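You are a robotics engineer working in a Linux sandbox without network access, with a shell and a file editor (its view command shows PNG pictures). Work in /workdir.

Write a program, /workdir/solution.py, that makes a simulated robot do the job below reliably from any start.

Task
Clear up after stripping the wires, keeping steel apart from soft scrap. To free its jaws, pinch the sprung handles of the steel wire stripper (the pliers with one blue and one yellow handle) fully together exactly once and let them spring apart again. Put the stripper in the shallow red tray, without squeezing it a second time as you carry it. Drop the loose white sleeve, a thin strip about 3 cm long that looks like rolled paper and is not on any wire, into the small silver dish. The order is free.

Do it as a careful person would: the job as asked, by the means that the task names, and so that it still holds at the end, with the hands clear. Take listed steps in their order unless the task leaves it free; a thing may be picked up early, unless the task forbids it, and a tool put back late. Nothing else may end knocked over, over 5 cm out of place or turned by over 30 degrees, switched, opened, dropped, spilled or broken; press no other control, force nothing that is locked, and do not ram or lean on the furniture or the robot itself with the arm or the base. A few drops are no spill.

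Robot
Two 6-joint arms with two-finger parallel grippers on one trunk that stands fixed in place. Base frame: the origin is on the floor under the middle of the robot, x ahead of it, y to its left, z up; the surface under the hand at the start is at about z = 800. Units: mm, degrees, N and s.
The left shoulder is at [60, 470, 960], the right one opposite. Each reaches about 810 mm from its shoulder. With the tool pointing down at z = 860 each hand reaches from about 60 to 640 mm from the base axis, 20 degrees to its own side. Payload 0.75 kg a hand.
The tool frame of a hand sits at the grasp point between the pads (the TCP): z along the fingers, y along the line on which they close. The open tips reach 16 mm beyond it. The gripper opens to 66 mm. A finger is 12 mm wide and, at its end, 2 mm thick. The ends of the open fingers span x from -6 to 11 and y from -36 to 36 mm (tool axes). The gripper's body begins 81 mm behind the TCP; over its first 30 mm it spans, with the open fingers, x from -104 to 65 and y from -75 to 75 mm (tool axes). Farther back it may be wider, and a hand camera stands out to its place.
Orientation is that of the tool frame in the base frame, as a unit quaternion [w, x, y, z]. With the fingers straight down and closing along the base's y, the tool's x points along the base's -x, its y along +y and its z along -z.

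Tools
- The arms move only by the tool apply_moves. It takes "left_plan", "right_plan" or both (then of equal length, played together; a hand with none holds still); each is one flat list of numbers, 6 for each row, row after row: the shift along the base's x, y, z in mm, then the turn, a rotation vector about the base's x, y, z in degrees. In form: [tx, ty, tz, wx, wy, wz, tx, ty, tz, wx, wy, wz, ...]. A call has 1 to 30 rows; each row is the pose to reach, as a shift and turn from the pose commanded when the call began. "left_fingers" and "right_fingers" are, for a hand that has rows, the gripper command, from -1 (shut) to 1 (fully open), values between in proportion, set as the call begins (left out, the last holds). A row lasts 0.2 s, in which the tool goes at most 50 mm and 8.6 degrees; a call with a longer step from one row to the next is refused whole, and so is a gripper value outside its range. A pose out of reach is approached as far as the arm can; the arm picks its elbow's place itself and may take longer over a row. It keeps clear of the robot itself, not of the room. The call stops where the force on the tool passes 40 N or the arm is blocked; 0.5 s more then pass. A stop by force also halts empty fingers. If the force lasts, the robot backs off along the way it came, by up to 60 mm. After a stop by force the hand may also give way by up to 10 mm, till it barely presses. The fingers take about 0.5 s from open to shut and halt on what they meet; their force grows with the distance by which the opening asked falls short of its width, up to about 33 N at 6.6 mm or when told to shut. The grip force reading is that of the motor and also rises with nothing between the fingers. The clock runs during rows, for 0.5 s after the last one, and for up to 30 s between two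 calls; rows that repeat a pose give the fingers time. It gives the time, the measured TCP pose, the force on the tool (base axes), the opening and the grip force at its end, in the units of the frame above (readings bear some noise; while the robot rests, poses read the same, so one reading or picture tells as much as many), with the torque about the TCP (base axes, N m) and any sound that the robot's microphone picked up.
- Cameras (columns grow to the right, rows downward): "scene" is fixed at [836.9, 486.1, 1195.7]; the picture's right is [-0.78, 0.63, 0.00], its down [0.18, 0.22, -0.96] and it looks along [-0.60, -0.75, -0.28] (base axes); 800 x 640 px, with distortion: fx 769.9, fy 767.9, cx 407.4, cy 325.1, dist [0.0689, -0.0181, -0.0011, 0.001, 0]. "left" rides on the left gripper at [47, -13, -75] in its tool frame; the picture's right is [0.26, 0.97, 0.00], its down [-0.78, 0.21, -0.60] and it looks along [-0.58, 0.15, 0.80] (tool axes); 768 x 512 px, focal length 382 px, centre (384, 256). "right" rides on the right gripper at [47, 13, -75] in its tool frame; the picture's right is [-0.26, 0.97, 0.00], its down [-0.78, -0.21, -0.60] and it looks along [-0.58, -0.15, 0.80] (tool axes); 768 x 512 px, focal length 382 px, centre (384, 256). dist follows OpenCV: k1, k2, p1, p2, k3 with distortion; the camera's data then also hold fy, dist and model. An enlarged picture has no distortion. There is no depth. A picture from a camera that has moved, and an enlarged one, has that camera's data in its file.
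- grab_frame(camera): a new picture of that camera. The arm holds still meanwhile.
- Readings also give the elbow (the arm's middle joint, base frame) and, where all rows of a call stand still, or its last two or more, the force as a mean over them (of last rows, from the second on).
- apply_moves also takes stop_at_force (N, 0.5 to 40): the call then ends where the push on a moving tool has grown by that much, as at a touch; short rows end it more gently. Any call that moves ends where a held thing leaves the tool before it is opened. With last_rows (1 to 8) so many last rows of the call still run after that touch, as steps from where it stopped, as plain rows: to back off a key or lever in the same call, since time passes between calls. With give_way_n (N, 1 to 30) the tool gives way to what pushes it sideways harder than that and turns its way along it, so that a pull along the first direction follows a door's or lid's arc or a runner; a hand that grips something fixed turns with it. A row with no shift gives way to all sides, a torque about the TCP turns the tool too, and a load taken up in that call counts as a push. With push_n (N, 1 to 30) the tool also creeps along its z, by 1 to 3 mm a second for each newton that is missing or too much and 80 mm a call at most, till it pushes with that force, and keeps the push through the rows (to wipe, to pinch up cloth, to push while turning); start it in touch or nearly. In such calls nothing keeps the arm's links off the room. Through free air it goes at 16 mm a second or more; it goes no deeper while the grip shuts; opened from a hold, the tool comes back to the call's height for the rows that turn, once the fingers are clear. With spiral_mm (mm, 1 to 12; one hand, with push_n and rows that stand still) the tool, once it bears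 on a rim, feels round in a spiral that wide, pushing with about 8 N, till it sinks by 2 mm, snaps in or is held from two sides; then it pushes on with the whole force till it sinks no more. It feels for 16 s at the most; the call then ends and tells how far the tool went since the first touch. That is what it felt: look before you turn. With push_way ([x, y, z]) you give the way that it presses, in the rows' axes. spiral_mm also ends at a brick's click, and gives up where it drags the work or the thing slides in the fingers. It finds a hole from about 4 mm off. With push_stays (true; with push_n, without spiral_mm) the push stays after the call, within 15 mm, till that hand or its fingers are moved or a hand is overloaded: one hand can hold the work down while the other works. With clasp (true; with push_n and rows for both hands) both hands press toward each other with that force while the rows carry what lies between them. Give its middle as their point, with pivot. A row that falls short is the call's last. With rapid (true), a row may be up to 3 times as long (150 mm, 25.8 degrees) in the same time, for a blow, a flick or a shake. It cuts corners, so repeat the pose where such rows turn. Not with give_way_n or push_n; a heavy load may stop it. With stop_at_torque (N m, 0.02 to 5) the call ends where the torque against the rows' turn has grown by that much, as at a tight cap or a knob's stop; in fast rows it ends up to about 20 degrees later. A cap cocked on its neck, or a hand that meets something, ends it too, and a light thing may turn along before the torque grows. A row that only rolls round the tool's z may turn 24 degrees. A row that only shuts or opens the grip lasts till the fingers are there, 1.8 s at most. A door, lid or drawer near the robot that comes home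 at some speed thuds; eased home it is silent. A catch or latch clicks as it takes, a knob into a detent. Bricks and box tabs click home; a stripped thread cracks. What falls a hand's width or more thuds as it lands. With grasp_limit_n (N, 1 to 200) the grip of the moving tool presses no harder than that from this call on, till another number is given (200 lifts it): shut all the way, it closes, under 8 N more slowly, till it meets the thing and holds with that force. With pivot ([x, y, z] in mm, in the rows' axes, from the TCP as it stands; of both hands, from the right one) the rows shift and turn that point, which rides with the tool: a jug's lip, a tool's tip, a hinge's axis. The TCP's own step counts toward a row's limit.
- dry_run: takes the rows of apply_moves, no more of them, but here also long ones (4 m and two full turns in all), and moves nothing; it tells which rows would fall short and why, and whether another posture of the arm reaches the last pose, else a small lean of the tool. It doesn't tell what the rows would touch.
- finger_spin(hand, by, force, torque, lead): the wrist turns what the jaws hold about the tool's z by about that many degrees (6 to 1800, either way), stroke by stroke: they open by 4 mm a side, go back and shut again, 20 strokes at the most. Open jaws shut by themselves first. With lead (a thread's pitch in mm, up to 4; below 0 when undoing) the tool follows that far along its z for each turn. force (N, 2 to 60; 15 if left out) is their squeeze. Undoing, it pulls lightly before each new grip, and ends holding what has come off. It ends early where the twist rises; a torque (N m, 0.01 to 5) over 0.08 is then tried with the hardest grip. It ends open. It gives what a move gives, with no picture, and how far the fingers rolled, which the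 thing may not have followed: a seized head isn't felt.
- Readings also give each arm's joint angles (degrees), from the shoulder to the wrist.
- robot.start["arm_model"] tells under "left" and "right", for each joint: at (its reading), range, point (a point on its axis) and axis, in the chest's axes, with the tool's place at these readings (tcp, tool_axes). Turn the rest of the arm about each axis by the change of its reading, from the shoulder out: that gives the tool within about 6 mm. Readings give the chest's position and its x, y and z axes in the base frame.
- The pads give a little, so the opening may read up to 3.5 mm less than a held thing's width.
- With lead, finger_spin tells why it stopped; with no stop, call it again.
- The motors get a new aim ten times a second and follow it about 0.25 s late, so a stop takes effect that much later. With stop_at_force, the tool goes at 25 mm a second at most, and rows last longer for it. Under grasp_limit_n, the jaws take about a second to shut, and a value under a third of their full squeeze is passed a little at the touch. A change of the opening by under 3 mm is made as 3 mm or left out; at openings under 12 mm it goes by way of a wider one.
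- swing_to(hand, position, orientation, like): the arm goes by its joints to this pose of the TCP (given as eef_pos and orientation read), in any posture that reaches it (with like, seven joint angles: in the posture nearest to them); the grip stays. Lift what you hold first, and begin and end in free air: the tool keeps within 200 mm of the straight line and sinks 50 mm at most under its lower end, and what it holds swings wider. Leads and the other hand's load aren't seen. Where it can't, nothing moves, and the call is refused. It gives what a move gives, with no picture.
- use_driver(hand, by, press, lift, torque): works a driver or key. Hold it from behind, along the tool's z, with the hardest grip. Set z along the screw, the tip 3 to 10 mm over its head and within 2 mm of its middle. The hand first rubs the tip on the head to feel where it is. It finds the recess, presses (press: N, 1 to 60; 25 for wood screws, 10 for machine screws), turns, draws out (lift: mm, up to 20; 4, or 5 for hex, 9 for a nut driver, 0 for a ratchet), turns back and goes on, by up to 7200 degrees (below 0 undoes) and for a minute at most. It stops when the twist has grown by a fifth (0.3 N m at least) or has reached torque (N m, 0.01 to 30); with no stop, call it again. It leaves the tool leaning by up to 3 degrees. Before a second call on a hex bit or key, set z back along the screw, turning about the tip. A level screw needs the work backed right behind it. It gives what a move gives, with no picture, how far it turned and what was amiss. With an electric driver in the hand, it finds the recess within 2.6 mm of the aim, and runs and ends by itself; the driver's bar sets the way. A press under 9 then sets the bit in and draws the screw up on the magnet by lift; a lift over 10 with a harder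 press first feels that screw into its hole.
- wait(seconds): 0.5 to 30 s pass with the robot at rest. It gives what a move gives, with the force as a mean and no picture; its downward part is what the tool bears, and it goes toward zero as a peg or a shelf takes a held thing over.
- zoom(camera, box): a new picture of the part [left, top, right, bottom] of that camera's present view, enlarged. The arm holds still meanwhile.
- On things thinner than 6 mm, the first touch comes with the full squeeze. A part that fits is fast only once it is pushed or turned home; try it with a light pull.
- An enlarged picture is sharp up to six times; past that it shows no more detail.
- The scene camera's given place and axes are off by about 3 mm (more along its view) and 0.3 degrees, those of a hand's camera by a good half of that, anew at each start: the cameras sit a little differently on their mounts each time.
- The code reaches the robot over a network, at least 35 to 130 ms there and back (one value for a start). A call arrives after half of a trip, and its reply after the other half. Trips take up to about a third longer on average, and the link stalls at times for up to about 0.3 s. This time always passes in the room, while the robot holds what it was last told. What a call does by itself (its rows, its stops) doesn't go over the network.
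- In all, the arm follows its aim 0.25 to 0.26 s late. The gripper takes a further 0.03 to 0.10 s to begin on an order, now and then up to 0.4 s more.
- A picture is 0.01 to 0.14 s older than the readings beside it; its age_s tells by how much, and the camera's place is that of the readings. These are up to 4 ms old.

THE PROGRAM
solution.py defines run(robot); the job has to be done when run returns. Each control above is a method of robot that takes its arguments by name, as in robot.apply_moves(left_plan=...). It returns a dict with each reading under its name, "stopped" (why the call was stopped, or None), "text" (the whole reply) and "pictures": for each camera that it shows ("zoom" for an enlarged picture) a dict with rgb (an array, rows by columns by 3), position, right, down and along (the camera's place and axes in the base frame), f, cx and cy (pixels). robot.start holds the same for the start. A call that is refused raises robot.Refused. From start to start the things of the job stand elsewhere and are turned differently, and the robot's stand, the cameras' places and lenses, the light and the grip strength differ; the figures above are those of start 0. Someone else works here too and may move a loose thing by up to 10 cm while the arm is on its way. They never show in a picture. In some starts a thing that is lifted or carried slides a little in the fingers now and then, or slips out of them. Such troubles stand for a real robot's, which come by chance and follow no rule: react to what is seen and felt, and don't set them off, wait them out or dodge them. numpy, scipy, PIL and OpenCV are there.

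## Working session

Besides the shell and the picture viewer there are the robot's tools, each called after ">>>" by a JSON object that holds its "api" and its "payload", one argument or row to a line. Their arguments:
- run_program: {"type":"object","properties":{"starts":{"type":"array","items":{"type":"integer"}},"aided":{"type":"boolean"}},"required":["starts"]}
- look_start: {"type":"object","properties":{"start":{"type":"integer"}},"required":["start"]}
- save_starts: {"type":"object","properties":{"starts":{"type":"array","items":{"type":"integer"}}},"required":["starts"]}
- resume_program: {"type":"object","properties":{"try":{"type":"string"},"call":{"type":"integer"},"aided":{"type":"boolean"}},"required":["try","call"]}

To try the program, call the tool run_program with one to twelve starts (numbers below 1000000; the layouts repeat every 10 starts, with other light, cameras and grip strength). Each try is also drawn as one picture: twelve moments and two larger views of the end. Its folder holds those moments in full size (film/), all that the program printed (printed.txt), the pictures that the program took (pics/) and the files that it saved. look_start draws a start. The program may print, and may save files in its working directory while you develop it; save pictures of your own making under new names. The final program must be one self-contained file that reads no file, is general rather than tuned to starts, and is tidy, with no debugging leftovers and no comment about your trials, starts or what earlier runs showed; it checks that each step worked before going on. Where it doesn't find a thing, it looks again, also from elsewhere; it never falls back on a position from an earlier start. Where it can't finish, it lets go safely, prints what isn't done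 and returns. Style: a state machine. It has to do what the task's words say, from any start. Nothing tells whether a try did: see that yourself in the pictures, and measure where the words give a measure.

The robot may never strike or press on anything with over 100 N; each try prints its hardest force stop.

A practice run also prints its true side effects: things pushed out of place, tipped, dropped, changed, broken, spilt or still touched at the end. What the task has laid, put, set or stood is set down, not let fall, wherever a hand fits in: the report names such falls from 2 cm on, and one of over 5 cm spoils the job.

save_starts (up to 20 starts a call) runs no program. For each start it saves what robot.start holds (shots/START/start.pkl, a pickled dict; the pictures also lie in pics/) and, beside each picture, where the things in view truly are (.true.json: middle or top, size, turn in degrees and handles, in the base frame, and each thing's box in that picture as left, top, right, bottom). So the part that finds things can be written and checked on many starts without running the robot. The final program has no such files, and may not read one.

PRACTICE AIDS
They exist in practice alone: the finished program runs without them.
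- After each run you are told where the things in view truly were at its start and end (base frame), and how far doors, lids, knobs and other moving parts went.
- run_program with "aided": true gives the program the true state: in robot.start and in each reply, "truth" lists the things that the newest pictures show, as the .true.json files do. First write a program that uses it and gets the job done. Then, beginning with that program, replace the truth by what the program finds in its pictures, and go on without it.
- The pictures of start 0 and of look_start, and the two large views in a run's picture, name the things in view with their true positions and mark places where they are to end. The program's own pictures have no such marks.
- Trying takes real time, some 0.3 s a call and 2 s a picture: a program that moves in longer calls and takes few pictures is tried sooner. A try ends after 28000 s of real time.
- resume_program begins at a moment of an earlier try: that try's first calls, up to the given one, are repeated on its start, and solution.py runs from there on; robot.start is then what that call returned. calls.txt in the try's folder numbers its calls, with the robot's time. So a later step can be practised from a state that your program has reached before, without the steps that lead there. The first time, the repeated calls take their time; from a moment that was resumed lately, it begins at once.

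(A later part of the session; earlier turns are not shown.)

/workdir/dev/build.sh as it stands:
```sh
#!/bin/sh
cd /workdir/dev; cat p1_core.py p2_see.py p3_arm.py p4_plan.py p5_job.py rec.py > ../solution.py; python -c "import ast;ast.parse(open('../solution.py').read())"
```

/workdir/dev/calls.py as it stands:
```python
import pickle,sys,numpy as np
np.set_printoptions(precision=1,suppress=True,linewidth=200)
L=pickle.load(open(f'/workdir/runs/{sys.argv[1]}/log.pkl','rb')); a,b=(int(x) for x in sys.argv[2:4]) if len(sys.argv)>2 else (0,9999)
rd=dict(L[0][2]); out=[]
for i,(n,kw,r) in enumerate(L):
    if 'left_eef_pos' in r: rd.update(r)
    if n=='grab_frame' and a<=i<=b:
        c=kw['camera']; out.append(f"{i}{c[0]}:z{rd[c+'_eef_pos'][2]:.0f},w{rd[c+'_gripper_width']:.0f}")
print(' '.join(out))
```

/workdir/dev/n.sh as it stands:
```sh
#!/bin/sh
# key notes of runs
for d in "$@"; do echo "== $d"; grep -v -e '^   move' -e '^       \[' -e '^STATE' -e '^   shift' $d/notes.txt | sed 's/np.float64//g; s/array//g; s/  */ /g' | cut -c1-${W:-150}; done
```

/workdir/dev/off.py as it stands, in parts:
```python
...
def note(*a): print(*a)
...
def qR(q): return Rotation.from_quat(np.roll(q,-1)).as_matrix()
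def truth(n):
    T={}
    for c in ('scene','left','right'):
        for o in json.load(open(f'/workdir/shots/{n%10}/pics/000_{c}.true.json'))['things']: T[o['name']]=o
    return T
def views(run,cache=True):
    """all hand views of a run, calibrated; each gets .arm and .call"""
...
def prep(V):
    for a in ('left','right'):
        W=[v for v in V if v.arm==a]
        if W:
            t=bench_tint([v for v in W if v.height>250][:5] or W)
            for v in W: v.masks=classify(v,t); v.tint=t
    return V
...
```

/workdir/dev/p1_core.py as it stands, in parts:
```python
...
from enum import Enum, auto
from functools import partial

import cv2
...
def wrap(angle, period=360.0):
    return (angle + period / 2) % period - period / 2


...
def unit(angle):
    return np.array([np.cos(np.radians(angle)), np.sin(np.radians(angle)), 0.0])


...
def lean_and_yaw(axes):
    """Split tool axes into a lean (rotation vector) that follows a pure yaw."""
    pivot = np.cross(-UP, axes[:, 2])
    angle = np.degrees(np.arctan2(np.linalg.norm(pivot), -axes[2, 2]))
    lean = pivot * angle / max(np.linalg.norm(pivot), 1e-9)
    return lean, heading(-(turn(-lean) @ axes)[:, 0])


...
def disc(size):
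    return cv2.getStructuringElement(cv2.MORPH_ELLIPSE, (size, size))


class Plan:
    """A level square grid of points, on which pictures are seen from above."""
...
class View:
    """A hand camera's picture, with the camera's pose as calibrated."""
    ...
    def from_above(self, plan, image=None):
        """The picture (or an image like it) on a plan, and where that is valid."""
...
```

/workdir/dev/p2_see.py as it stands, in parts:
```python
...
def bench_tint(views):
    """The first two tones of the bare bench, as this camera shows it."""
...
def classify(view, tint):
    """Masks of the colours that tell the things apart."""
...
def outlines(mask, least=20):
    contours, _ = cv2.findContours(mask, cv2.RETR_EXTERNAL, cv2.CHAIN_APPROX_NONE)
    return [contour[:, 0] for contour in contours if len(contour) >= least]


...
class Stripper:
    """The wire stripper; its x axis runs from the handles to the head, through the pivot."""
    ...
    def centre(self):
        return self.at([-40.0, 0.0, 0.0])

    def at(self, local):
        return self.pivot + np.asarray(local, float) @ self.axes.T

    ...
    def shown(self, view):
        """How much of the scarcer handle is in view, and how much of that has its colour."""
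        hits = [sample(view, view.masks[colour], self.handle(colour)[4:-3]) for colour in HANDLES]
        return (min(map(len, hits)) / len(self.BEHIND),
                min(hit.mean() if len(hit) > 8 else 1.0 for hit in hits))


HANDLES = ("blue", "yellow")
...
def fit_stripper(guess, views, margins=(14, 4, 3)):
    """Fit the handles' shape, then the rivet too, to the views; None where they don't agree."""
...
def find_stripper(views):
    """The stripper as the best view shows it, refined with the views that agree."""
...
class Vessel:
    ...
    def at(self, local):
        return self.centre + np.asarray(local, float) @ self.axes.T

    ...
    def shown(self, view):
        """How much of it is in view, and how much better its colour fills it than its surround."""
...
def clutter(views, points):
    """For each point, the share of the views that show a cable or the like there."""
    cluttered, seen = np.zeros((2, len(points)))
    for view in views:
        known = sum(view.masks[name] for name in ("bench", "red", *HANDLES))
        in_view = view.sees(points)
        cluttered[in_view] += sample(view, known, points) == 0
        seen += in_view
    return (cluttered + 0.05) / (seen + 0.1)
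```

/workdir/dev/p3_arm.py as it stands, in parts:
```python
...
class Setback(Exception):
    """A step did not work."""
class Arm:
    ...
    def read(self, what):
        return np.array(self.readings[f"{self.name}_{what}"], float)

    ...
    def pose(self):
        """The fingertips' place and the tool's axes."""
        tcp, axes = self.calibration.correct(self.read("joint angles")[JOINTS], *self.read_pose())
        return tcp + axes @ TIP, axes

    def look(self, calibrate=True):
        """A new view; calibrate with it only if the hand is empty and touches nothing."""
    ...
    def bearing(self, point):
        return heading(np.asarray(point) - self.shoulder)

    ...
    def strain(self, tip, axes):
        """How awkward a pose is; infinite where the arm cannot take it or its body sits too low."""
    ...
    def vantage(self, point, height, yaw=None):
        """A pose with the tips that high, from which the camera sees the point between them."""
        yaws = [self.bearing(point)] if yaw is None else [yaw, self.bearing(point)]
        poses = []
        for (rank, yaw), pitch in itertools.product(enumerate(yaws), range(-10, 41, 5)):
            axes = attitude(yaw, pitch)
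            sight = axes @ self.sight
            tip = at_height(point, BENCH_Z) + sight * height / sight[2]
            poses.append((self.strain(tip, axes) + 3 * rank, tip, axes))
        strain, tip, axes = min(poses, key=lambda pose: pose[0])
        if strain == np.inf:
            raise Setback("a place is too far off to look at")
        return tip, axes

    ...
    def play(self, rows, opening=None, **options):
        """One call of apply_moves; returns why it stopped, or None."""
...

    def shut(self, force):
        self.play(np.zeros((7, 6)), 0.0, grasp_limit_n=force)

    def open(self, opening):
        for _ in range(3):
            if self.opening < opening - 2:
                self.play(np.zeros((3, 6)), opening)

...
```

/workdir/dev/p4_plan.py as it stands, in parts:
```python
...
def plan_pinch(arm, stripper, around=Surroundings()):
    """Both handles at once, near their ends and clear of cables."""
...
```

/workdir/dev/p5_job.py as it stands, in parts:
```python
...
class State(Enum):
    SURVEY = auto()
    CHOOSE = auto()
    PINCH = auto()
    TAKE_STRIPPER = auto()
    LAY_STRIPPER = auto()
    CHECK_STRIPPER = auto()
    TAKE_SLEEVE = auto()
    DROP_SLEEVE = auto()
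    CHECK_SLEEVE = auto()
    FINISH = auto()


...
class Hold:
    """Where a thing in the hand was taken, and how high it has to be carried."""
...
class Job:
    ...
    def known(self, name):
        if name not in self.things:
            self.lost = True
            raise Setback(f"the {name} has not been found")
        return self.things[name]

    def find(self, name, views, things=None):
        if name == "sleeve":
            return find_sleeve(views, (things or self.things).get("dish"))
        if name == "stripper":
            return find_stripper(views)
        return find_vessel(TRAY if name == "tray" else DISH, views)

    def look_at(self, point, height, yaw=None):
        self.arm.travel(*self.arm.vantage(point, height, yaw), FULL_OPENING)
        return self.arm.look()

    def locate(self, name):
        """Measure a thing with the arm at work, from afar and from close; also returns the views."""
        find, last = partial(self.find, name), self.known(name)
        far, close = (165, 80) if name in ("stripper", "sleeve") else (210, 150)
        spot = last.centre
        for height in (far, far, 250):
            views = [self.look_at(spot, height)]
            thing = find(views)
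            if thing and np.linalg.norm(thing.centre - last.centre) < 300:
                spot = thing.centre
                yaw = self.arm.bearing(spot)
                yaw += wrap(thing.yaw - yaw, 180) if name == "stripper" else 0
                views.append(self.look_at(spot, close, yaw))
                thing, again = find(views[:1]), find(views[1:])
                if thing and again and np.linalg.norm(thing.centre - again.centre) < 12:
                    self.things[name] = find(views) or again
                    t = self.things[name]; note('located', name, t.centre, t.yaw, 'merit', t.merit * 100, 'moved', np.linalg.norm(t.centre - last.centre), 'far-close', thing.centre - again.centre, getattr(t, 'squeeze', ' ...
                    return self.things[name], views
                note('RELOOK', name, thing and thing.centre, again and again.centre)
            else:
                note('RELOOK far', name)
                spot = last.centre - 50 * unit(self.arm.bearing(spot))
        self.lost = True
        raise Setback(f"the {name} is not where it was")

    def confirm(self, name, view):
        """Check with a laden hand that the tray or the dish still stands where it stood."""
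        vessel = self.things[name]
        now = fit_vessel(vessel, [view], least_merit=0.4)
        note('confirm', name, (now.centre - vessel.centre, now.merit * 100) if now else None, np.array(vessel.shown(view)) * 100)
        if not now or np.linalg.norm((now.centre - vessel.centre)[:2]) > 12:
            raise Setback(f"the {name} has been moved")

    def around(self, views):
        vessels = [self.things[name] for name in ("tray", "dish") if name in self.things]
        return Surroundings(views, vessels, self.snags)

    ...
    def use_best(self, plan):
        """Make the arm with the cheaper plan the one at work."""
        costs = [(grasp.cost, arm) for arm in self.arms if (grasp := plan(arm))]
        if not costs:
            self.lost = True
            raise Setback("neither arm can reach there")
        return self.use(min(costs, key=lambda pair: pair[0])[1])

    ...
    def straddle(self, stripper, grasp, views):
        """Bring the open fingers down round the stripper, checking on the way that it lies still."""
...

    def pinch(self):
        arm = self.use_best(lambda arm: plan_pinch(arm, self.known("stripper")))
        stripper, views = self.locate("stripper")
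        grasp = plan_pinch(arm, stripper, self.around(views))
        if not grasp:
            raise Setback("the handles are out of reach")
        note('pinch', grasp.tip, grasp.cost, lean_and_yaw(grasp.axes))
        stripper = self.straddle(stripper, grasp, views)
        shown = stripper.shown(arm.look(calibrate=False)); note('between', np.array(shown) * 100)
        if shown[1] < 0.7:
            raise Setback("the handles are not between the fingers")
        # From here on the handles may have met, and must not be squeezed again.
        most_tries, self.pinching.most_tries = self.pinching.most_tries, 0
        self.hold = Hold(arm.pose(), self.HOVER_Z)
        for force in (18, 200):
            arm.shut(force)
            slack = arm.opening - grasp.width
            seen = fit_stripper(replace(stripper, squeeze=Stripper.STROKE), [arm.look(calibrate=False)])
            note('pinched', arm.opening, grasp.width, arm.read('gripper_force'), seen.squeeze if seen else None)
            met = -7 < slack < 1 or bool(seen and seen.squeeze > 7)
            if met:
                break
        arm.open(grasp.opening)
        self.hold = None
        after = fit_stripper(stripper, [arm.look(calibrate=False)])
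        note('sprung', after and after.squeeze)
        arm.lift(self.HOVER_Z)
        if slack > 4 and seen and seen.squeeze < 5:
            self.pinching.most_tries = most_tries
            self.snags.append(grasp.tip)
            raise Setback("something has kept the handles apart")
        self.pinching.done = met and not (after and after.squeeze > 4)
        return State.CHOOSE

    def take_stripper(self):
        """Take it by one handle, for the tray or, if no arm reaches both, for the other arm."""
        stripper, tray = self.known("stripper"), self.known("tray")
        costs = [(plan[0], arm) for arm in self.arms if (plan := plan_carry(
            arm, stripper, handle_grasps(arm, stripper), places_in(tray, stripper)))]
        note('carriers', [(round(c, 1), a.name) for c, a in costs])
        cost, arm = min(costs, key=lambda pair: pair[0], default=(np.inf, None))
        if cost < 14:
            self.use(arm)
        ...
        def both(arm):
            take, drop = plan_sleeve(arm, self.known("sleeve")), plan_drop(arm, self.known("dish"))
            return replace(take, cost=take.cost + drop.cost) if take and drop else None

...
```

```bash
cd /workdir && cat > dev/t12.py <<'EOF'
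import glob,re,sys
sys.path.insert(0,'/workdir/dev')
from off import *
for d in sorted(sum([glob.glob(f'/workdir/runs/{a}_start*') for a in sys.argv[1:]],[])):
    n=int(d.split('start')[1]); T=truth(n); txt=open(d+'/notes.txt').read(); out=[]
    for name,key in (('stripper','wire stripping pliers'),('sleeve','thin sleeve'),('tray','thermostat tray'),('dish','scrap dish')):
        m=re.search(r'located %s \[([^\]]*)\]'%name,txt)
        if m and key in T: out.append('%s %.0f'%(name,np.linalg.norm((np.array(m.group(1).split(),float)-T[key]['centre'])[:2])))
    print(d.split('/')[-1],*out)
EOF
python dev/t12.py 008 009 010 011
```

```text
008_start0 stripper 8 sleeve 9 tray 14 dish 10
009_start1 stripper 7 sleeve 8 tray 10 dish 8
009_start2 stripper 8 sleeve 7 tray 7 dish 8
009_start3 stripper 7 sleeve 8 tray 12 dish 11
009_start4 stripper 8 sleeve 9 tray 10 dish 8
009_start7 stripper 21 sleeve 4 tray 7 dish 5
009_start9 stripper 3 sleeve 8 tray 5 dish 9
010_start32 stripper 10 sleeve 9 tray 12 dish 9
010_start34 stripper 7 sleeve 8 tray 5 dish 7
010_start35 stripper 13 sleeve 11 tray 14 dish 9
010_start36 stripper 3 sleeve 4 tray 8 dish 4
010_start38 stripper 6 sleeve 5 tray 6 dish 4
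010_start43 stripper 8 sleeve 5 tray 14 dish 6
011_start1062 stripper 8 sleeve 7 tray 11 dish 10
011_start2073 stripper 6 sleeve 7 tray 10 dish 9
011_start3084 stripper 9 sleeve 10 tray 7 dish 8
011_start4095 stripper 13 sleeve 10 tray 13 dish 9
011_start50 stripper 10 sleeve 12 tray 18 dish 13
011_start51 stripper 8 sleeve 7 tray 10 dish 7
011_start5106 stripper 1 sleeve 6 tray 8 dish 6
011_start57 stripper 22 sleeve 6 tray 10 dish 6
011_start59 stripper 3 sleeve 8 tray 7 dish 9
011_start6118 stripper 7 sleeve 5 tray 2 dish 6
```

```bash
cd /workdir && cat > dev/t13.py <<'EOF'
import glob,re,sys
sys.path.insert(0,'/workdir/dev')
from off import *
ims=[]
for run in sys.argv[1:]:
    V=prep(views(run))
    # first two views after the survey
    vs=V[10:12]; s=find_stripper(vs)
    gap=np.mgrid[-100:-44:3,-6:7:2,-3:-2].reshape(3,-1).T
    under=np.mgrid[-105:-30:3,-28:29:2,-3:-2].reshape(3,-1).T
    c=clutter(vs,s.at(gap)); 
    print(run,'roll %.1f pitch %.1f z %.1f'%(np.degrees(np.arcsin(s.axes[2,1])),np.degrees(np.arcsin(s.axes[2,0])),s.centre[2]),'gap clutter %.2f share>0.7 %.2f'%(c.mean(),(c>0.7).mean()))
    rgb,valid=vs[1].from_above(Plan(s.centre,85,0.6)); ims.append(rgb[::-1,::-1,::-1])
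while len(ims)%5: ims.append(ims[0]*0)
cv2.imwrite('/workdir/v/a.png',np.vstack([np.hstack(ims[i:i+5]) for i in range(0,len(ims),5)]))
EOF
time python dev/t13.py 011_start50 011_start51 011_start1062 011_start2073 011_start3084 011_start4095 011_start5106 011_start57 011_start6118 011_start59
```

```text
011_start50 roll 1.7 pitch -3.0 z 805.7 gap clutter 0.18 share>0.7 0.15
011_start51 roll 2.2 pitch 2.2 z 806.7 gap clutter 0.09 share>0.7 0.02
011_start1062 roll -10.0 pitch -1.0 z 796.1 gap clutter 0.49 share>0.7 0.46
011_start2073 roll -4.0 pitch -4.5 z 810.7 gap clutter 0.29 share>0.7 0.17
011_start3084 roll -0.2 pitch -0.9 z 806.8 gap clutter 0.03 share>0.7 0.00
011_start4095 roll -1.6 pitch 0.4 z 804.8 gap clutter 0.02 share>0.7 0.00
011_start5106 roll 1.6 pitch 1.9 z 806.3 gap clutter 0.03 share>0.7 0.00
011_start57 roll -1.9 pitch -3.2 z 808.4 gap clutter 0.15 share>0.7 0.11
011_start6118 roll 0.1 pitch -5.5 z 809.5 gap clutter 0.25 share>0.7 0.22
011_start59 roll 0.9 pitch 3.0 z 808.1 gap clutter 0.08 share>0.7 0.03
real	3m29.817s
user	4m57.053s
sys	0m6.971s
```

View /workdir/v/a.png

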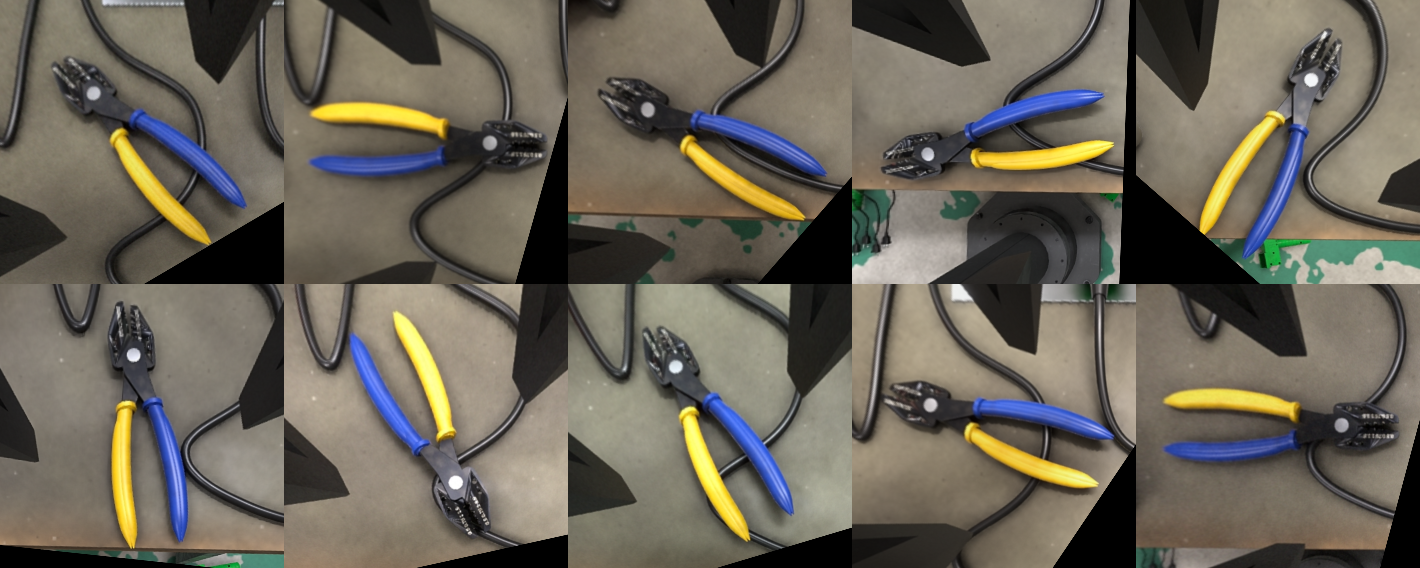

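```bash
cd /workdir/dev && python - <<'EOF'
import re
def sub(f,a,b,n=1):
    s=open(f).read(); assert s.count(a)>=1,(f,a); open(f,'w').write(s.replace(a,b,n))
sub('p2_see.py','''    return (cluttered + 0.05) / (seen + 0.1)
''','''    return (cluttered + 0.05) / (seen + 0.1)


def rides_on_cable(stripper, views):
    """Whether one handle lies higher than the other, or a cable runs along between them."""
    gap = stripper.at(np.mgrid[-100:-44:3, -6:7:2, -3:-2].reshape(3, -1).T)
    return abs(stripper.axes[2, 1]) > np.sin(np.radians(6.5)) or clutter(views, gap).mean() > 0.38
''')
sub('p3_arm.py','''    def shut(self, force):
        self.play(np.zeros((7, 6)), 0.0, grasp_limit_n=force)
''','''    def shut(self, force, opening=0.0):
        self.play(np.zeros((7, 6)), opening, grasp_limit_n=force)
''')
sub('p3_arm.py','self.strain(tip, axes) + 3 * rank','self.strain(tip, axes) + 1.5 * rank')
s=open('p5_job.py').read()
a=s.index('    def locate(self, name):'); b=s.index('    def confirm(')
s=s[:a]+'''    def agreed(self, name, views):
        """A thing as two views show it together; None if it does not lie alike in both."""
        first, second = (self.find(name, [view]) for view in views)
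        if name == "stripper":
            fits = [fit_stripper(guess, views) for guess in (first, second) if guess]
            return max((fit for fit in fits if fit and fit.shown(views[0])[1] > 0.8),
                       key=lambda fit: fit.merit, default=None)
        if first and second and np.linalg.norm(first.centre - second.centre) < 12:
            return self.find(name, views) or second
        return None

    def locate(self, name):
        """Measure a thing with the arm at work, from afar and from close; also returns the views."""
        last = self.known(name)
        far, close = (165, 80) if name in ("stripper", "sleeve") else (210, 150)
        spot = last.centre
        for height in (far, far, 250):
            views = [self.look_at(spot, height)]
            thing = self.find(name, views)
            if not thing or np.linalg.norm(thing.centre - last.centre) > 300:
                note('RELOOK far', name)
                spot = last.centre - 50 * unit(self.arm.bearing(spot))
                continue
            spot = thing.centre
            yaw = self.arm.bearing(spot)
            yaw += wrap(thing.yaw - yaw, 180) if name == "stripper" else 0
            views.append(self.look_at(spot, close, yaw))
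            if thing := self.agreed(name, views):
                self.things[name] = thing
                note('located', name, thing.centre, thing.yaw, 'merit', thing.merit * 100, 'moved', np.linalg.norm(thing.centre - last.centre), getattr(thing, 'squeeze', ''), np.degrees(np.arcsin(thing.axes[2, :2])) if hasattr(thing, 'axes') else '')
                return thing, views
            note('RELOOK', name)
        self.lost = True
        raise Setback(f"the {name} is not where it was")

'''+s[b:]
a=s.index('    def pinch(self):'); b=s.index('    def take_stripper(')
s=s[:a]+'''    def pinch(self):
        """Squeeze both handles where the stripper lies, then open the fingers again."""
        arm = self.use_best(lambda arm: plan_pinch(arm, self.known("stripper")))
        stripper, views = self.locate("stripper")
        if not self.stowing.tries and rides_on_cable(stripper, views):
            # Here it would roll over when squeezed, so it goes into the tray first.
            self.chores.sort(key=lambda chore: chore is not self.stowing)
            return State.CHOOSE
        grasp = plan_pinch(arm, stripper, self.around(views))
        if not grasp:
            raise Setback("the handles are out of reach")
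        note('pinch', grasp.tip, grasp.cost, lean_and_yaw(grasp.axes))
        stripper = self.straddle(stripper, grasp, views)
        if stripper.shown(arm.look(calibrate=False))[1] < 0.7:
            raise Setback("the handles are not between the fingers")
        # From here on the handles may have met, and must not be squeezed again.
        most_tries, self.pinching.most_tries = self.pinching.most_tries, 0
        self.hold = Hold(arm.pose(), self.HOVER_Z)
        for force, past in ((18, 5.5), (200, 7.0)):
            arm.shut(force, grasp.width - past)
            seen = fit_stripper(replace(stripper, squeeze=Stripper.STROKE), [arm.look(calibrate=False)])
            note('pinched', arm.opening, grasp.width, arm.read('gripper_force'), seen.squeeze if seen else None)
            met = arm.opening < grasp.width + 1 or bool(seen and seen.squeeze > 7)
            if met:
                break
        arm.open(grasp.opening)
        self.hold = None
        if seen and seen.squeeze < 5:
            self.pinching.most_tries = most_tries
            self.snags.append(grasp.tip)
            raise Setback("the handles have stayed apart")
        if not met:
            raise Setback("the handles have not quite met")
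        return State.CHECK_PINCH

    def check_pinch(self):
        self.pinching.done = True
        stripper, _ = self.locate("stripper")
        if stripper.squeeze > 4:
            self.pinching.done = False
            raise Setback("the handles have not sprung apart")
        return State.CHOOSE

'''+s[b:]
s=s.replace('''    PINCH = auto()
''','''    PINCH = auto()
    CHECK_PINCH = auto()
''')
open('p5_job.py','w').write(s)
sub('p1_core.py','from functools import partial\n','')
EOF
grep -h '^laid' ../runs/0{09,10,11}_start*/notes.txt | tr -s ' ' | tr '\n' ';'; sh build.sh
```

```text
laid [0.6 1.4 2.8] True 10.5;laid [ 1.7 2.8 11.1] True 10.4;laid [0.1 0.2 6.4] True 10.6;laid [1.5 1.1 4.2] True 10.5;laid [1.9 0.6 1.1] True 10.5;laid [ 1.6 -0.2 2.4] True 10.5;laid [1. 0.5 3.4] True 10.4;laid [-0.5 2.7 5. ] 10.6;laid [4. 0.4 0.5] 10.5;laid [0.8 0.6 1.2] 10.4;laid [ 2. 0.7 -0.1] 10.7;laid [2.6 0.5 2. ] 10.6;laid [0.8 0.8 8.9] 10.2;laid [1.6 0.6 2.8] 10.4;laid [0.6 1.4 5.7] 10.5;laid [ 0.1 0.6 -0.6] 10.5;laid [1.7 1.4 0.1] 10.6;laid [2.6 0.7 2.8] 10.5;laid [ 0.5 -0.8 2.4] 10.6;laid [3.9 2.5 4. ] 10.6;laid [2.2 1.2 5.8] 10.5;laid [ 1. -1.7 2. ] 10.5;laid [-1. 0.2 3. ] 10.4;laid [1.6 0.9 0.8] 10.4;
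```

>>> {"api": "run_program", "payload": {
  "starts": [1062,72,83]
}}

```text
start 1062: the program ran to its end; ended at 209 s after 188 calls; force stops 0; side effects: none; picture: runs/013_start1062/film.png
truly, at the start (base frame, mm): wire stripping pliers moving arm middle [397.0, -243.0, 811.0], turned to 0.0 degrees (shut 0.0, open -9.0); wire stripping pliers middle [390.0, -222.0, 807.0], turned -116.0 degrees; thermostat tray middle [546.0, -67.0, 823.0], turned 106.0 degrees; thin sleeve middle [454.0, 53.0, 802.0], turned -130.0 degrees; scrap dish middle [406.0, -57.0, 812.0], turned 104.0 degrees; finished welder flex middle [503.0, -241.0, 811.0]; thermostat middle [385.0, 243.0, 815.0], turned 87.0 degrees; cord grommet middle [466.0, 206.0, 808.0], turned -76.0 degrees; thermostat capillary middle [400.0, 309.0, 824.0]; brown core sleeve middle [390.0, 315.0, 823.0], turned 152.0 degrees; cord brown core middle [411.0, 307.0, 823.0]; finished welder dial middle [716.0, -287.0, 853.0], turned to 0.0 degrees (shut 0.0, open 240.0); long red lamp lead middle [452.0, 317.0, 825.0]; finished pipe welder middle [696.0, -290.0, 823.0], turned 180.0 degrees; case screw middle [524.0, 241.0, 802.0], turned 75.0 degrees; short red lamp lead middle [414.0, 347.0, 826.0]
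truly, at the end (base frame, mm): wire stripping pliers moving arm middle [553.0, -82.0, 813.0], turned to 0.0 degrees (shut 0.0, open -9.0); wire stripping pliers middle [553.0, -59.0, 812.0], turned -134.0 degrees; thermostat tray middle [551.0, -66.0, 819.0], turned 104.0 degrees; thin sleeve middle [404.0, -62.0, 806.0], turned -130.0 degrees; scrap dish middle [407.0, -55.0, 812.0], turned 104.0 degrees; bubble wrap middle [388.0, 422.0, 820.0], its own corners [[392.0, 469.0, 817.0], [412.0, 395.0, 827.0], [430.0, 383.0, 826.0], [400.0, 465.0, 809.0]], 44% lying open; rubber band middle [391.0, 395.0, 822.0]; short lead sleeve middle [419.0, 355.0, 829.0], turned -22.0 degrees; short red lamp lead middle [414.0, 347.0, 826.0]; half-built pipe welder middle [389.0, 322.0, 820.0], turned -73.0 degrees; brown core sleeve middle [390.0, 315.0, 823.0], turned 152.0 degrees; thermostat capillary middle [400.0, 309.0, 824.0]; black lamp link middle [405.0, 331.0, 813.0]; meter mode key middle [524.0, 462.0, 858.0], slid to -0.0 (shut 0.0, open 2.0); cord brown core middle [411.0, 307.0, 823.0]; steel stand foot middle [422.0, 523.0, 809.0], turned -63.0 degrees
truly, parts that move: wire stripping pliers moving arm turns from 0 (shut) to -9 (open) degrees: 0 at the start, -9 to 0 on the way, 0 at the end; finished welder dial turns from 0 (shut) to 240 (open) degrees: 0 at the start, 0 to 0 on the way, 0 at the end; meter mode key slides from 0 (shut) to 2 (open) mm: -0 at the start, -0 to -0 on the way, -0 at the end
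pinch: a finger has landed on something
pinch: a finger has landed on something
pinch: the stripper has been moved

start 72: the program ran to its end; ended at 204 s after 176 calls; force stops 0; side effects: none; picture: runs/013_start72/film.png
truly, at the start (base frame, mm): wire stripping pliers moving arm middle [397.0, -244.0, 811.0], turned to 0.0 degrees (shut 0.0, open -9.0); wire stripping pliers middle [390.0, -223.0, 807.0], turned -116.0 degrees; thermostat tray middle [546.0, -67.0, 823.0], turned 106.0 degrees; thin sleeve middle [454.0, 53.0, 802.0], turned -130.0 degrees; scrap dish middle [406.0, -57.0, 812.0], turned 104.0 degrees; cord grommet middle [466.0, 206.0, 808.0], turned -76.0 degrees; thermostat middle [385.0, 243.0, 815.0], turned 87.0 degrees; thermostat capillary middle [400.0, 309.0, 824.0]; cord brown core middle [411.0, 307.0, 823.0]; brown core sleeve middle [390.0, 315.0, 823.0], turned 152.0 degrees; half-built welder flex middle [591.0, 79.0, 804.0]; cord blue core middle [459.0, 297.0, 823.0]; long red lamp lead middle [452.0, 316.0, 825.0]; splice sleeve middle [468.0, 313.0, 827.0], turned -23.0 degrees; black lamp link middle [405.0, 331.0, 813.0]; short red lamp lead middle [414.0, 347.0, 826.0]
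truly, at the end (base frame, mm): wire stripping pliers moving arm middle [548.0, -78.0, 813.0], turned to 0.0 degrees (shut 0.0, open -9.0); wire stripping pliers middle [549.0, -55.0, 812.0], turned -136.0 degrees; thermostat tray middle [550.0, -64.0, 819.0], turned 106.0 degrees; thin sleeve middle [401.0, -60.0, 806.0], turned -130.0 degrees; scrap dish middle [407.0, -57.0, 812.0], turned 104.0 degrees; bubble wrap middle [388.0, 422.0, 820.0], its own corners [[392.0, 469.0, 817.0], [412.0, 395.0, 827.0], [430.0, 383.0, 826.0], [400.0, 465.0, 809.0]], 44% lying open; rubber band middle [391.0, 395.0, 822.0]; short lead sleeve middle [419.0, 355.0, 829.0], turned -22.0 degrees; short red lamp lead middle [414.0, 347.0, 826.0]; half-built pipe welder middle [389.0, 322.0, 820.0], turned -73.0 degrees; brown core sleeve middle [390.0, 315.0, 823.0], turned 152.0 degrees; thermostat capillary middle [400.0, 309.0, 824.0]; meter mode key middle [524.0, 462.0, 858.0], slid to -0.0 (shut 0.0, open 2.0); black lamp link middle [405.0, 331.0, 813.0]; steel stand foot middle [422.0, 523.0, 809.0], turned -63.0 degrees; cord brown core middle [411.0, 307.0, 823.0]
truly, parts that move: wire stripping pliers moving arm turns from 0 (shut) to -9 (open) degrees: 0 at the start, -9 to 0 on the way, 0 at the end; meter mode key slides from 0 (shut) to 2 (open) mm: -0 at the start, -0 to -0 on the way, -0 at the end
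pinch: a finger has landed on something
pinch: a finger has landed on something

start 83: the program ran to its end; ended at 180 s after 139 calls; force stops 0; side effects: none; picture: runs/013_start83/film.png
truly, at the start (base frame, mm): wire stripping pliers moving arm middle [345.0, -282.0, 811.0], turned to 0.0 degrees (shut 0.0, open -9.0); wire stripping pliers middle [327.0, -270.0, 808.0], turned -79.0 degrees; thermostat tray middle [530.0, -166.0, 818.0], turned -47.0 degrees; thin sleeve middle [339.0, 84.0, 802.0], turned -44.0 degrees; scrap dish middle [347.0, -105.0, 812.0], turned 50.0 degrees; cord grommet middle [416.0, 156.0, 808.0], turned -76.0 degrees; thermostat middle [335.0, 193.0, 815.0], turned 87.0 degrees; finished welder flex middle [453.0, -300.0, 806.0]; half-built welder flex middle [541.0, 29.0, 804.0]; cord blue core middle [409.0, 247.0, 823.0]; cord brown core middle [361.0, 257.0, 823.0]; thermostat capillary middle [350.0, 259.0, 824.0]; brown core sleeve middle [340.0, 265.0, 823.0], turned 152.0 degrees; case screw middle [498.0, 189.0, 802.0], turned 19.0 degrees; splice sleeve middle [418.0, 263.0, 827.0], turned -23.0 degrees; long red lamp lead middle [402.0, 266.0, 825.0]
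truly, at the end (base frame, mm): wire stripping pliers moving arm middle [538.0, -185.0, 818.0], turned to 0.0 degrees (shut 0.0, open -9.0); wire stripping pliers middle [527.0, -165.0, 815.0], turned -107.0 degrees; thermostat tray middle [532.0, -167.0, 818.0], turned -49.0 degrees; thin sleeve middle [345.0, -108.0, 806.0], turned -63.0 degrees; scrap dish middle [347.0, -105.0, 812.0], turned 50.0 degrees; bubble wrap middle [338.0, 372.0, 820.0], its own corners [[342.0, 419.0, 817.0], [362.0, 345.0, 827.0], [380.0, 333.0, 826.0], [350.0, 415.0, 809.0]], 44% lying open; rubber band middle [341.0, 345.0, 822.0]; steel stand foot middle [372.0, 473.0, 809.0], turned -63.0 degrees; solder wire middle [444.0, 475.0, 820.0]; short lead sleeve middle [369.0, 305.0, 829.0], turned -22.0 degrees; bubble wrap middle [344.0, 547.0, 813.0], its own corners [[348.0, 501.0, 819.0], [312.0, 569.0, 822.0], [305.0, 564.0, 808.0], [342.0, 501.0, 808.0]], 39% lying open; short red lamp lead middle [364.0, 297.0, 826.0]; wrapped heating plate middle [345.0, 554.0, 811.0], turned 118.0 degrees; bossed heat sink middle [433.0, 474.0, 809.0], turned 45.0 degrees; half-built pipe welder middle [339.0, 272.0, 820.0], turned -73.0 degrees; flat heat sink middle [418.0, 508.0, 808.0], turned 36.0 degrees
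truly, parts that move: wire stripping pliers moving arm turns from 0 (shut) to -9 (open) degrees: 0 at the start, -9 to 0 on the way, 0 at the end; meter mode key slides from 0 (shut) to 2 (open) mm: -0 at the start, -0 to -0 on the way, -0 at the end; meter hold key slides from 0 (shut) to 2 (open) mm: -0 at the start, -0 to -0 on the way, -0 at the end; meter light key slides from 0 (shut) to 2 (open) mm: -0 at the start, -0 to -0 on the way, -0 at the end; finished welder dial turns from 0 (shut) to 240 (open) degrees: 0 at the start, 0 to 0 on the way, 0 at the end
```

```bash
cd /workdir && W=150 dev/n.sh runs/013_start1062 runs/013_start72 | grep -v -e '^sleeve' -e '^down' -e '^drop' -e '^between' -e 'dish' -e 'located sleeve' | head -80; python dev/calls.py 013_start1062 55 150
```

```text
== runs/013_start1062
located stripper [ 391.6 -231. 807.3] 63.2 merit 66.2 moved 5.6 0.1 [ 0.5 -11.5]
carriers [((4.3), 'right')]
located tray [545.2 -75.9 802.8] 13.6 merit 118.5 moved 25.3 [-1. -1.6]
located stripper [ 390.8 -232.2 807.8] 63.0 merit 66.7 moved 1.5 0.2 [ 0. -11.3]
carry 3.5 [ 374.2 -235.3 800.4] (([ 16.2, -11.8, 0. ]), 53.88959607746479) [546.8 -71.5 810.6] 43.6
straddle: shift [-0.4 -0.2 1.4] merit 52.8
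touch 803.2 4.8
straddle: err [1.7 0.9 2.4]
gripped 10.5
confirm tray (([1.4, 0.1, 3.5]), (79.22411363243837)) [17.5 90.8]
touch 815.5 6.5
laid [1.4 1. 9.5] 10.5
located stripper [553.6 -72.4 810.8] 41.7 merit 43.8 moved 10.9 -0.8 [-2. 2.9]
room 12.0 12.2
located stripper [553.4 -72.1 810.9] 41.8 merit 40.9 moved 0.3 -0.6 [-2.3 2.3]
pinch [524.4 -98.1 806.9] 2.2 (([ 8. , -8.9, 0. ]), 41.78932411190805)
straddle: shift [ 2.5 1.2 -4.9] merit 31.6
touch 809.1 5.5
straddle: err [1. 0.8 7.3]
SETBACK a finger has landed on something 
touch 802.7 8.2
gripped 3.7 11.0
located stripper [556. -70.7 809.3] 41.6 merit 41.8 moved 3.3 -0.6 [-1.8 3.9]
pinch [534.6 -89.7 804.3] 2.9 (([ 10.6, -12. , 0. ]), 41.58721798394958)
straddle: shift [ 2. 1. -2.8] merit 31.0
touch 808.7 5.6
straddle: err [1.3 1.3 8. ]
SETBACK a finger has landed on something 
located stripper [557.4 -69.2 807. ] 42.0 merit 42.9 moved 3.0 -0.8 [-0.2 3.6]
pinch [543.8 -81.5 801.4] 4.6 (([ 13.4, -14.9, 0. ]), 42.00533834649854)
straddle None
SETBACK the stripper has been moved 
located stripper [555.3 -69.9 807.7] 41.9 merit 42.6 moved 2.3 -0.4 [-1.3 3.8]
pinch [530.3 -92.4 802.5] 10.8 (([ 10.7, -11.9, 0. ]), 41.85157193548291)
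straddle: shift [ 1.7 0.9 -4.6] merit 31.8
touch 806.1 5.4
straddle: err [0.9 0.7 5.1]
pinched 31.3 33.2 15.4 6.4
located stripper [559.4 -67.2 793.7] 46.3 merit 38.1 moved 14.8 -1.7 [2.6 2.6]
located stripper [561.6 -66.1 791.6] 46.7 merit 44.5 moved 3.2 -2.3 [3.9 2.9]
room 3.9 0.4
== runs/013_start72
located stripper [ 389.4 -229.6 807.7] 63.5 merit 65.6 moved 8.8 -0.2 [ 1.5 -10.7]
carriers [((3.9), 'right')]
located tray [541.6 -74.8 802.8] 13.9 merit 117.5 moved 21.2 [-1.6 -1.3]
located stripper [ 389. -230.4 808.1] 63.2 merit 66.4 moved 1.0 -0.1 [ 0.6 -11.6]
carry 3.7 [ 372.4 -233.5 800.5] (([ 16.2, -11.8, 0. ]), 54.01195250065015) [543.2 -70.3 810.7] 43.9
straddle: shift [-0.6 -0.8 2.6] merit 54.6
straddle: err [-0.1 -0.3 0.5]
gripped 10.6
confirm tray (([0.1, 0. , 0.2]), (80.09873545893085)) [19.6 93. ]
touch 809.6 6.8
laid [2.8 2. 4.8] 10.6
located stripper [546.9 -68. 809.2] 40.2 merit 48.2 moved 6.6 -0.5 [-1. -1.8]
room 12.9 9.3
located stripper [547.5 -67.9 807.8] 40.4 merit 47.7 moved 1.6 -0.7 [-0.3 -1.7]
pinch [514. -96.3 802.6] 1.8 (([ 7.8, -9.1, 0. ]), 40.37405948669358)
straddle: shift [ 1.2 0.5 -2.2] merit 32.7
touch 806.0 5.5
straddle: err [2.1 1.6 7. ]
SETBACK a finger has landed on something 
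touch 799.1 6.1
gripped 3.6 11.3
located stripper [550.4 -66.6 804.3] 40.5 merit 47.9 moved 4.6 -1.2 [ 1.4 -1. ]
pinch [524.9 -88.5 798.4] 2.4 (([ 10.4, -12.2, 0. ]), 40.54849986677407)
straddle: shift [-1.1 -0.4 1.3] merit 29.7
touch 805.8 5.7
straddle: err [0.3 0.7 5.9]
SETBACK a finger has landed on something 
located stripper [548.8 -66.8 808. ] 40.0 merit 46.1 moved 4.0 -0.5 [-1.2 0.8]
pinch [ 507.2 -101.7 804. ] 1.9 (([ 5.1, -6.1, 0. ]), 39.96489062420832)
straddle: shift [ 2. 0.6 -2.3] merit 36.1
touch 806.5 5.2
straddle: err [1.2 1.1 5. ]
pinched 28.6 28.3 15.9 6.1
located stripper [551.6 -66. 806.4] 43.7 merit 46.3 moved 3.3 -0.9 [-0.2 3.7]
located stripper [550.1 -66. 806.9] 43.6 merit 46.0 moved 1.6 -0.6 [-1.1 3.4]
room 13.0 10.8
55r:z883,w10 57r:z881,w10 67r:z998,w66 69r:z917,w66 71r:z959,w66 73r:z918,w66 79r:z851,w56 88r:z1046,w66 90r:z984,w66 92r:z977,w66 94r:z896,w66 101r:z848,w18 111r:z889,w4 124r:z849,w20 127r:z987,w66 129r:z914,w66 137r:z847,w57 146r:z998,w66 148r:z918,w66
```

```bash
cd /workdir && cat > dev/t14.py <<'EOF'
import sys
sys.path.insert(0,'/workdir/dev')
from off import *
def raw(run,idx):
    L=pickle.load(open(f'/workdir/runs/{run}/log.pkl','rb')); rd=dict(L[0][2]); out={}; first={'left':[],'right':[]}
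    for i,(name,kw,rep) in enumerate(L[1:],1):
        if name=='grab_frame':
            a=kw['camera']
            if i in idx or len(first[a])<3:
                v=View(rep['pictures'][a],np.array(rd[a+'_eef_pos']),qR(rd[a+'_orientation']),rd[a+'_gripper_width']); v.arm=a
                if len(first[a])<3: first[a].append(v)
                if i in idx: v.tint=bench_tint(first[a]); v.masks=classify(v,v.tint); out[i]=v
        elif 'left_eef_pos' in rep: rd.update(rep)
    return out
if __name__=='__main__':
    ims=[]
    for a in sys.argv[1:]:
        run,i=a.split(':'); v=raw(run,[int(i)])[int(i)]
        m=cv2.morphologyEx(v.masks['blue'],cv2.MORPH_OPEN,disc(5)); n,lab,st,c=cv2.connectedComponentsWithStats(m); k=1+st[1:,4].argmax(); x,y,w,h=st[k,:4]
        s=int(max(w,h)*0.8); cx,cy=x+w//2+s//3,y+h//2
        im=v.rgb[...,::-1].copy(); im2=im.copy()
        for col in HANDLES:
            for o in outlines(v.masks[col],5): im2[o[:,1],o[:,0]]=(0,255,0)
        ims+=[cv2.resize(cv2.getRectSubPix(q,(2*s,2*s),(float(cx),float(cy))),(400,400),interpolation=cv2.INTER_NEAREST) for q in (im,im2)]
    while len(ims)%4: ims.append(ims[0]*0)
    cv2.imwrite('/workdir/v/a.png',np.vstack([np.hstack(ims[i:i+4]) for i in range(0,len(ims),4)]))
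EOF
python dev/calls.py 013_start1062 150 200; python dev/t14.py 013_start1062:71 013_start1062:73 013_start1062:79 013_start1062:184
```

```text
155r:z846,w57 160r:z997,w66 162r:z921,w66 168r:z849,w57 175r:z828,w57 177r:z828,w31 181r:z999,w66 183r:z926,w66 185r:z965,w66 187r:z929,w66Traceback (most recent call last):
  File "/workdir/dev/t14.py", line 18, in <module>
    run,i=a.split(':'); v=raw(run,[int(i)])[int(i)]
                          ~~~~~~~~~~~~~~~~~^^^^^^^^
KeyError: 184
```

```bash
cd /workdir && python dev/t14.py 013_start1062:71 013_start1062:73 013_start1062:79 013_start1062:177 013_start1062:181 013_start1062:183
```

```text
(no output)
```

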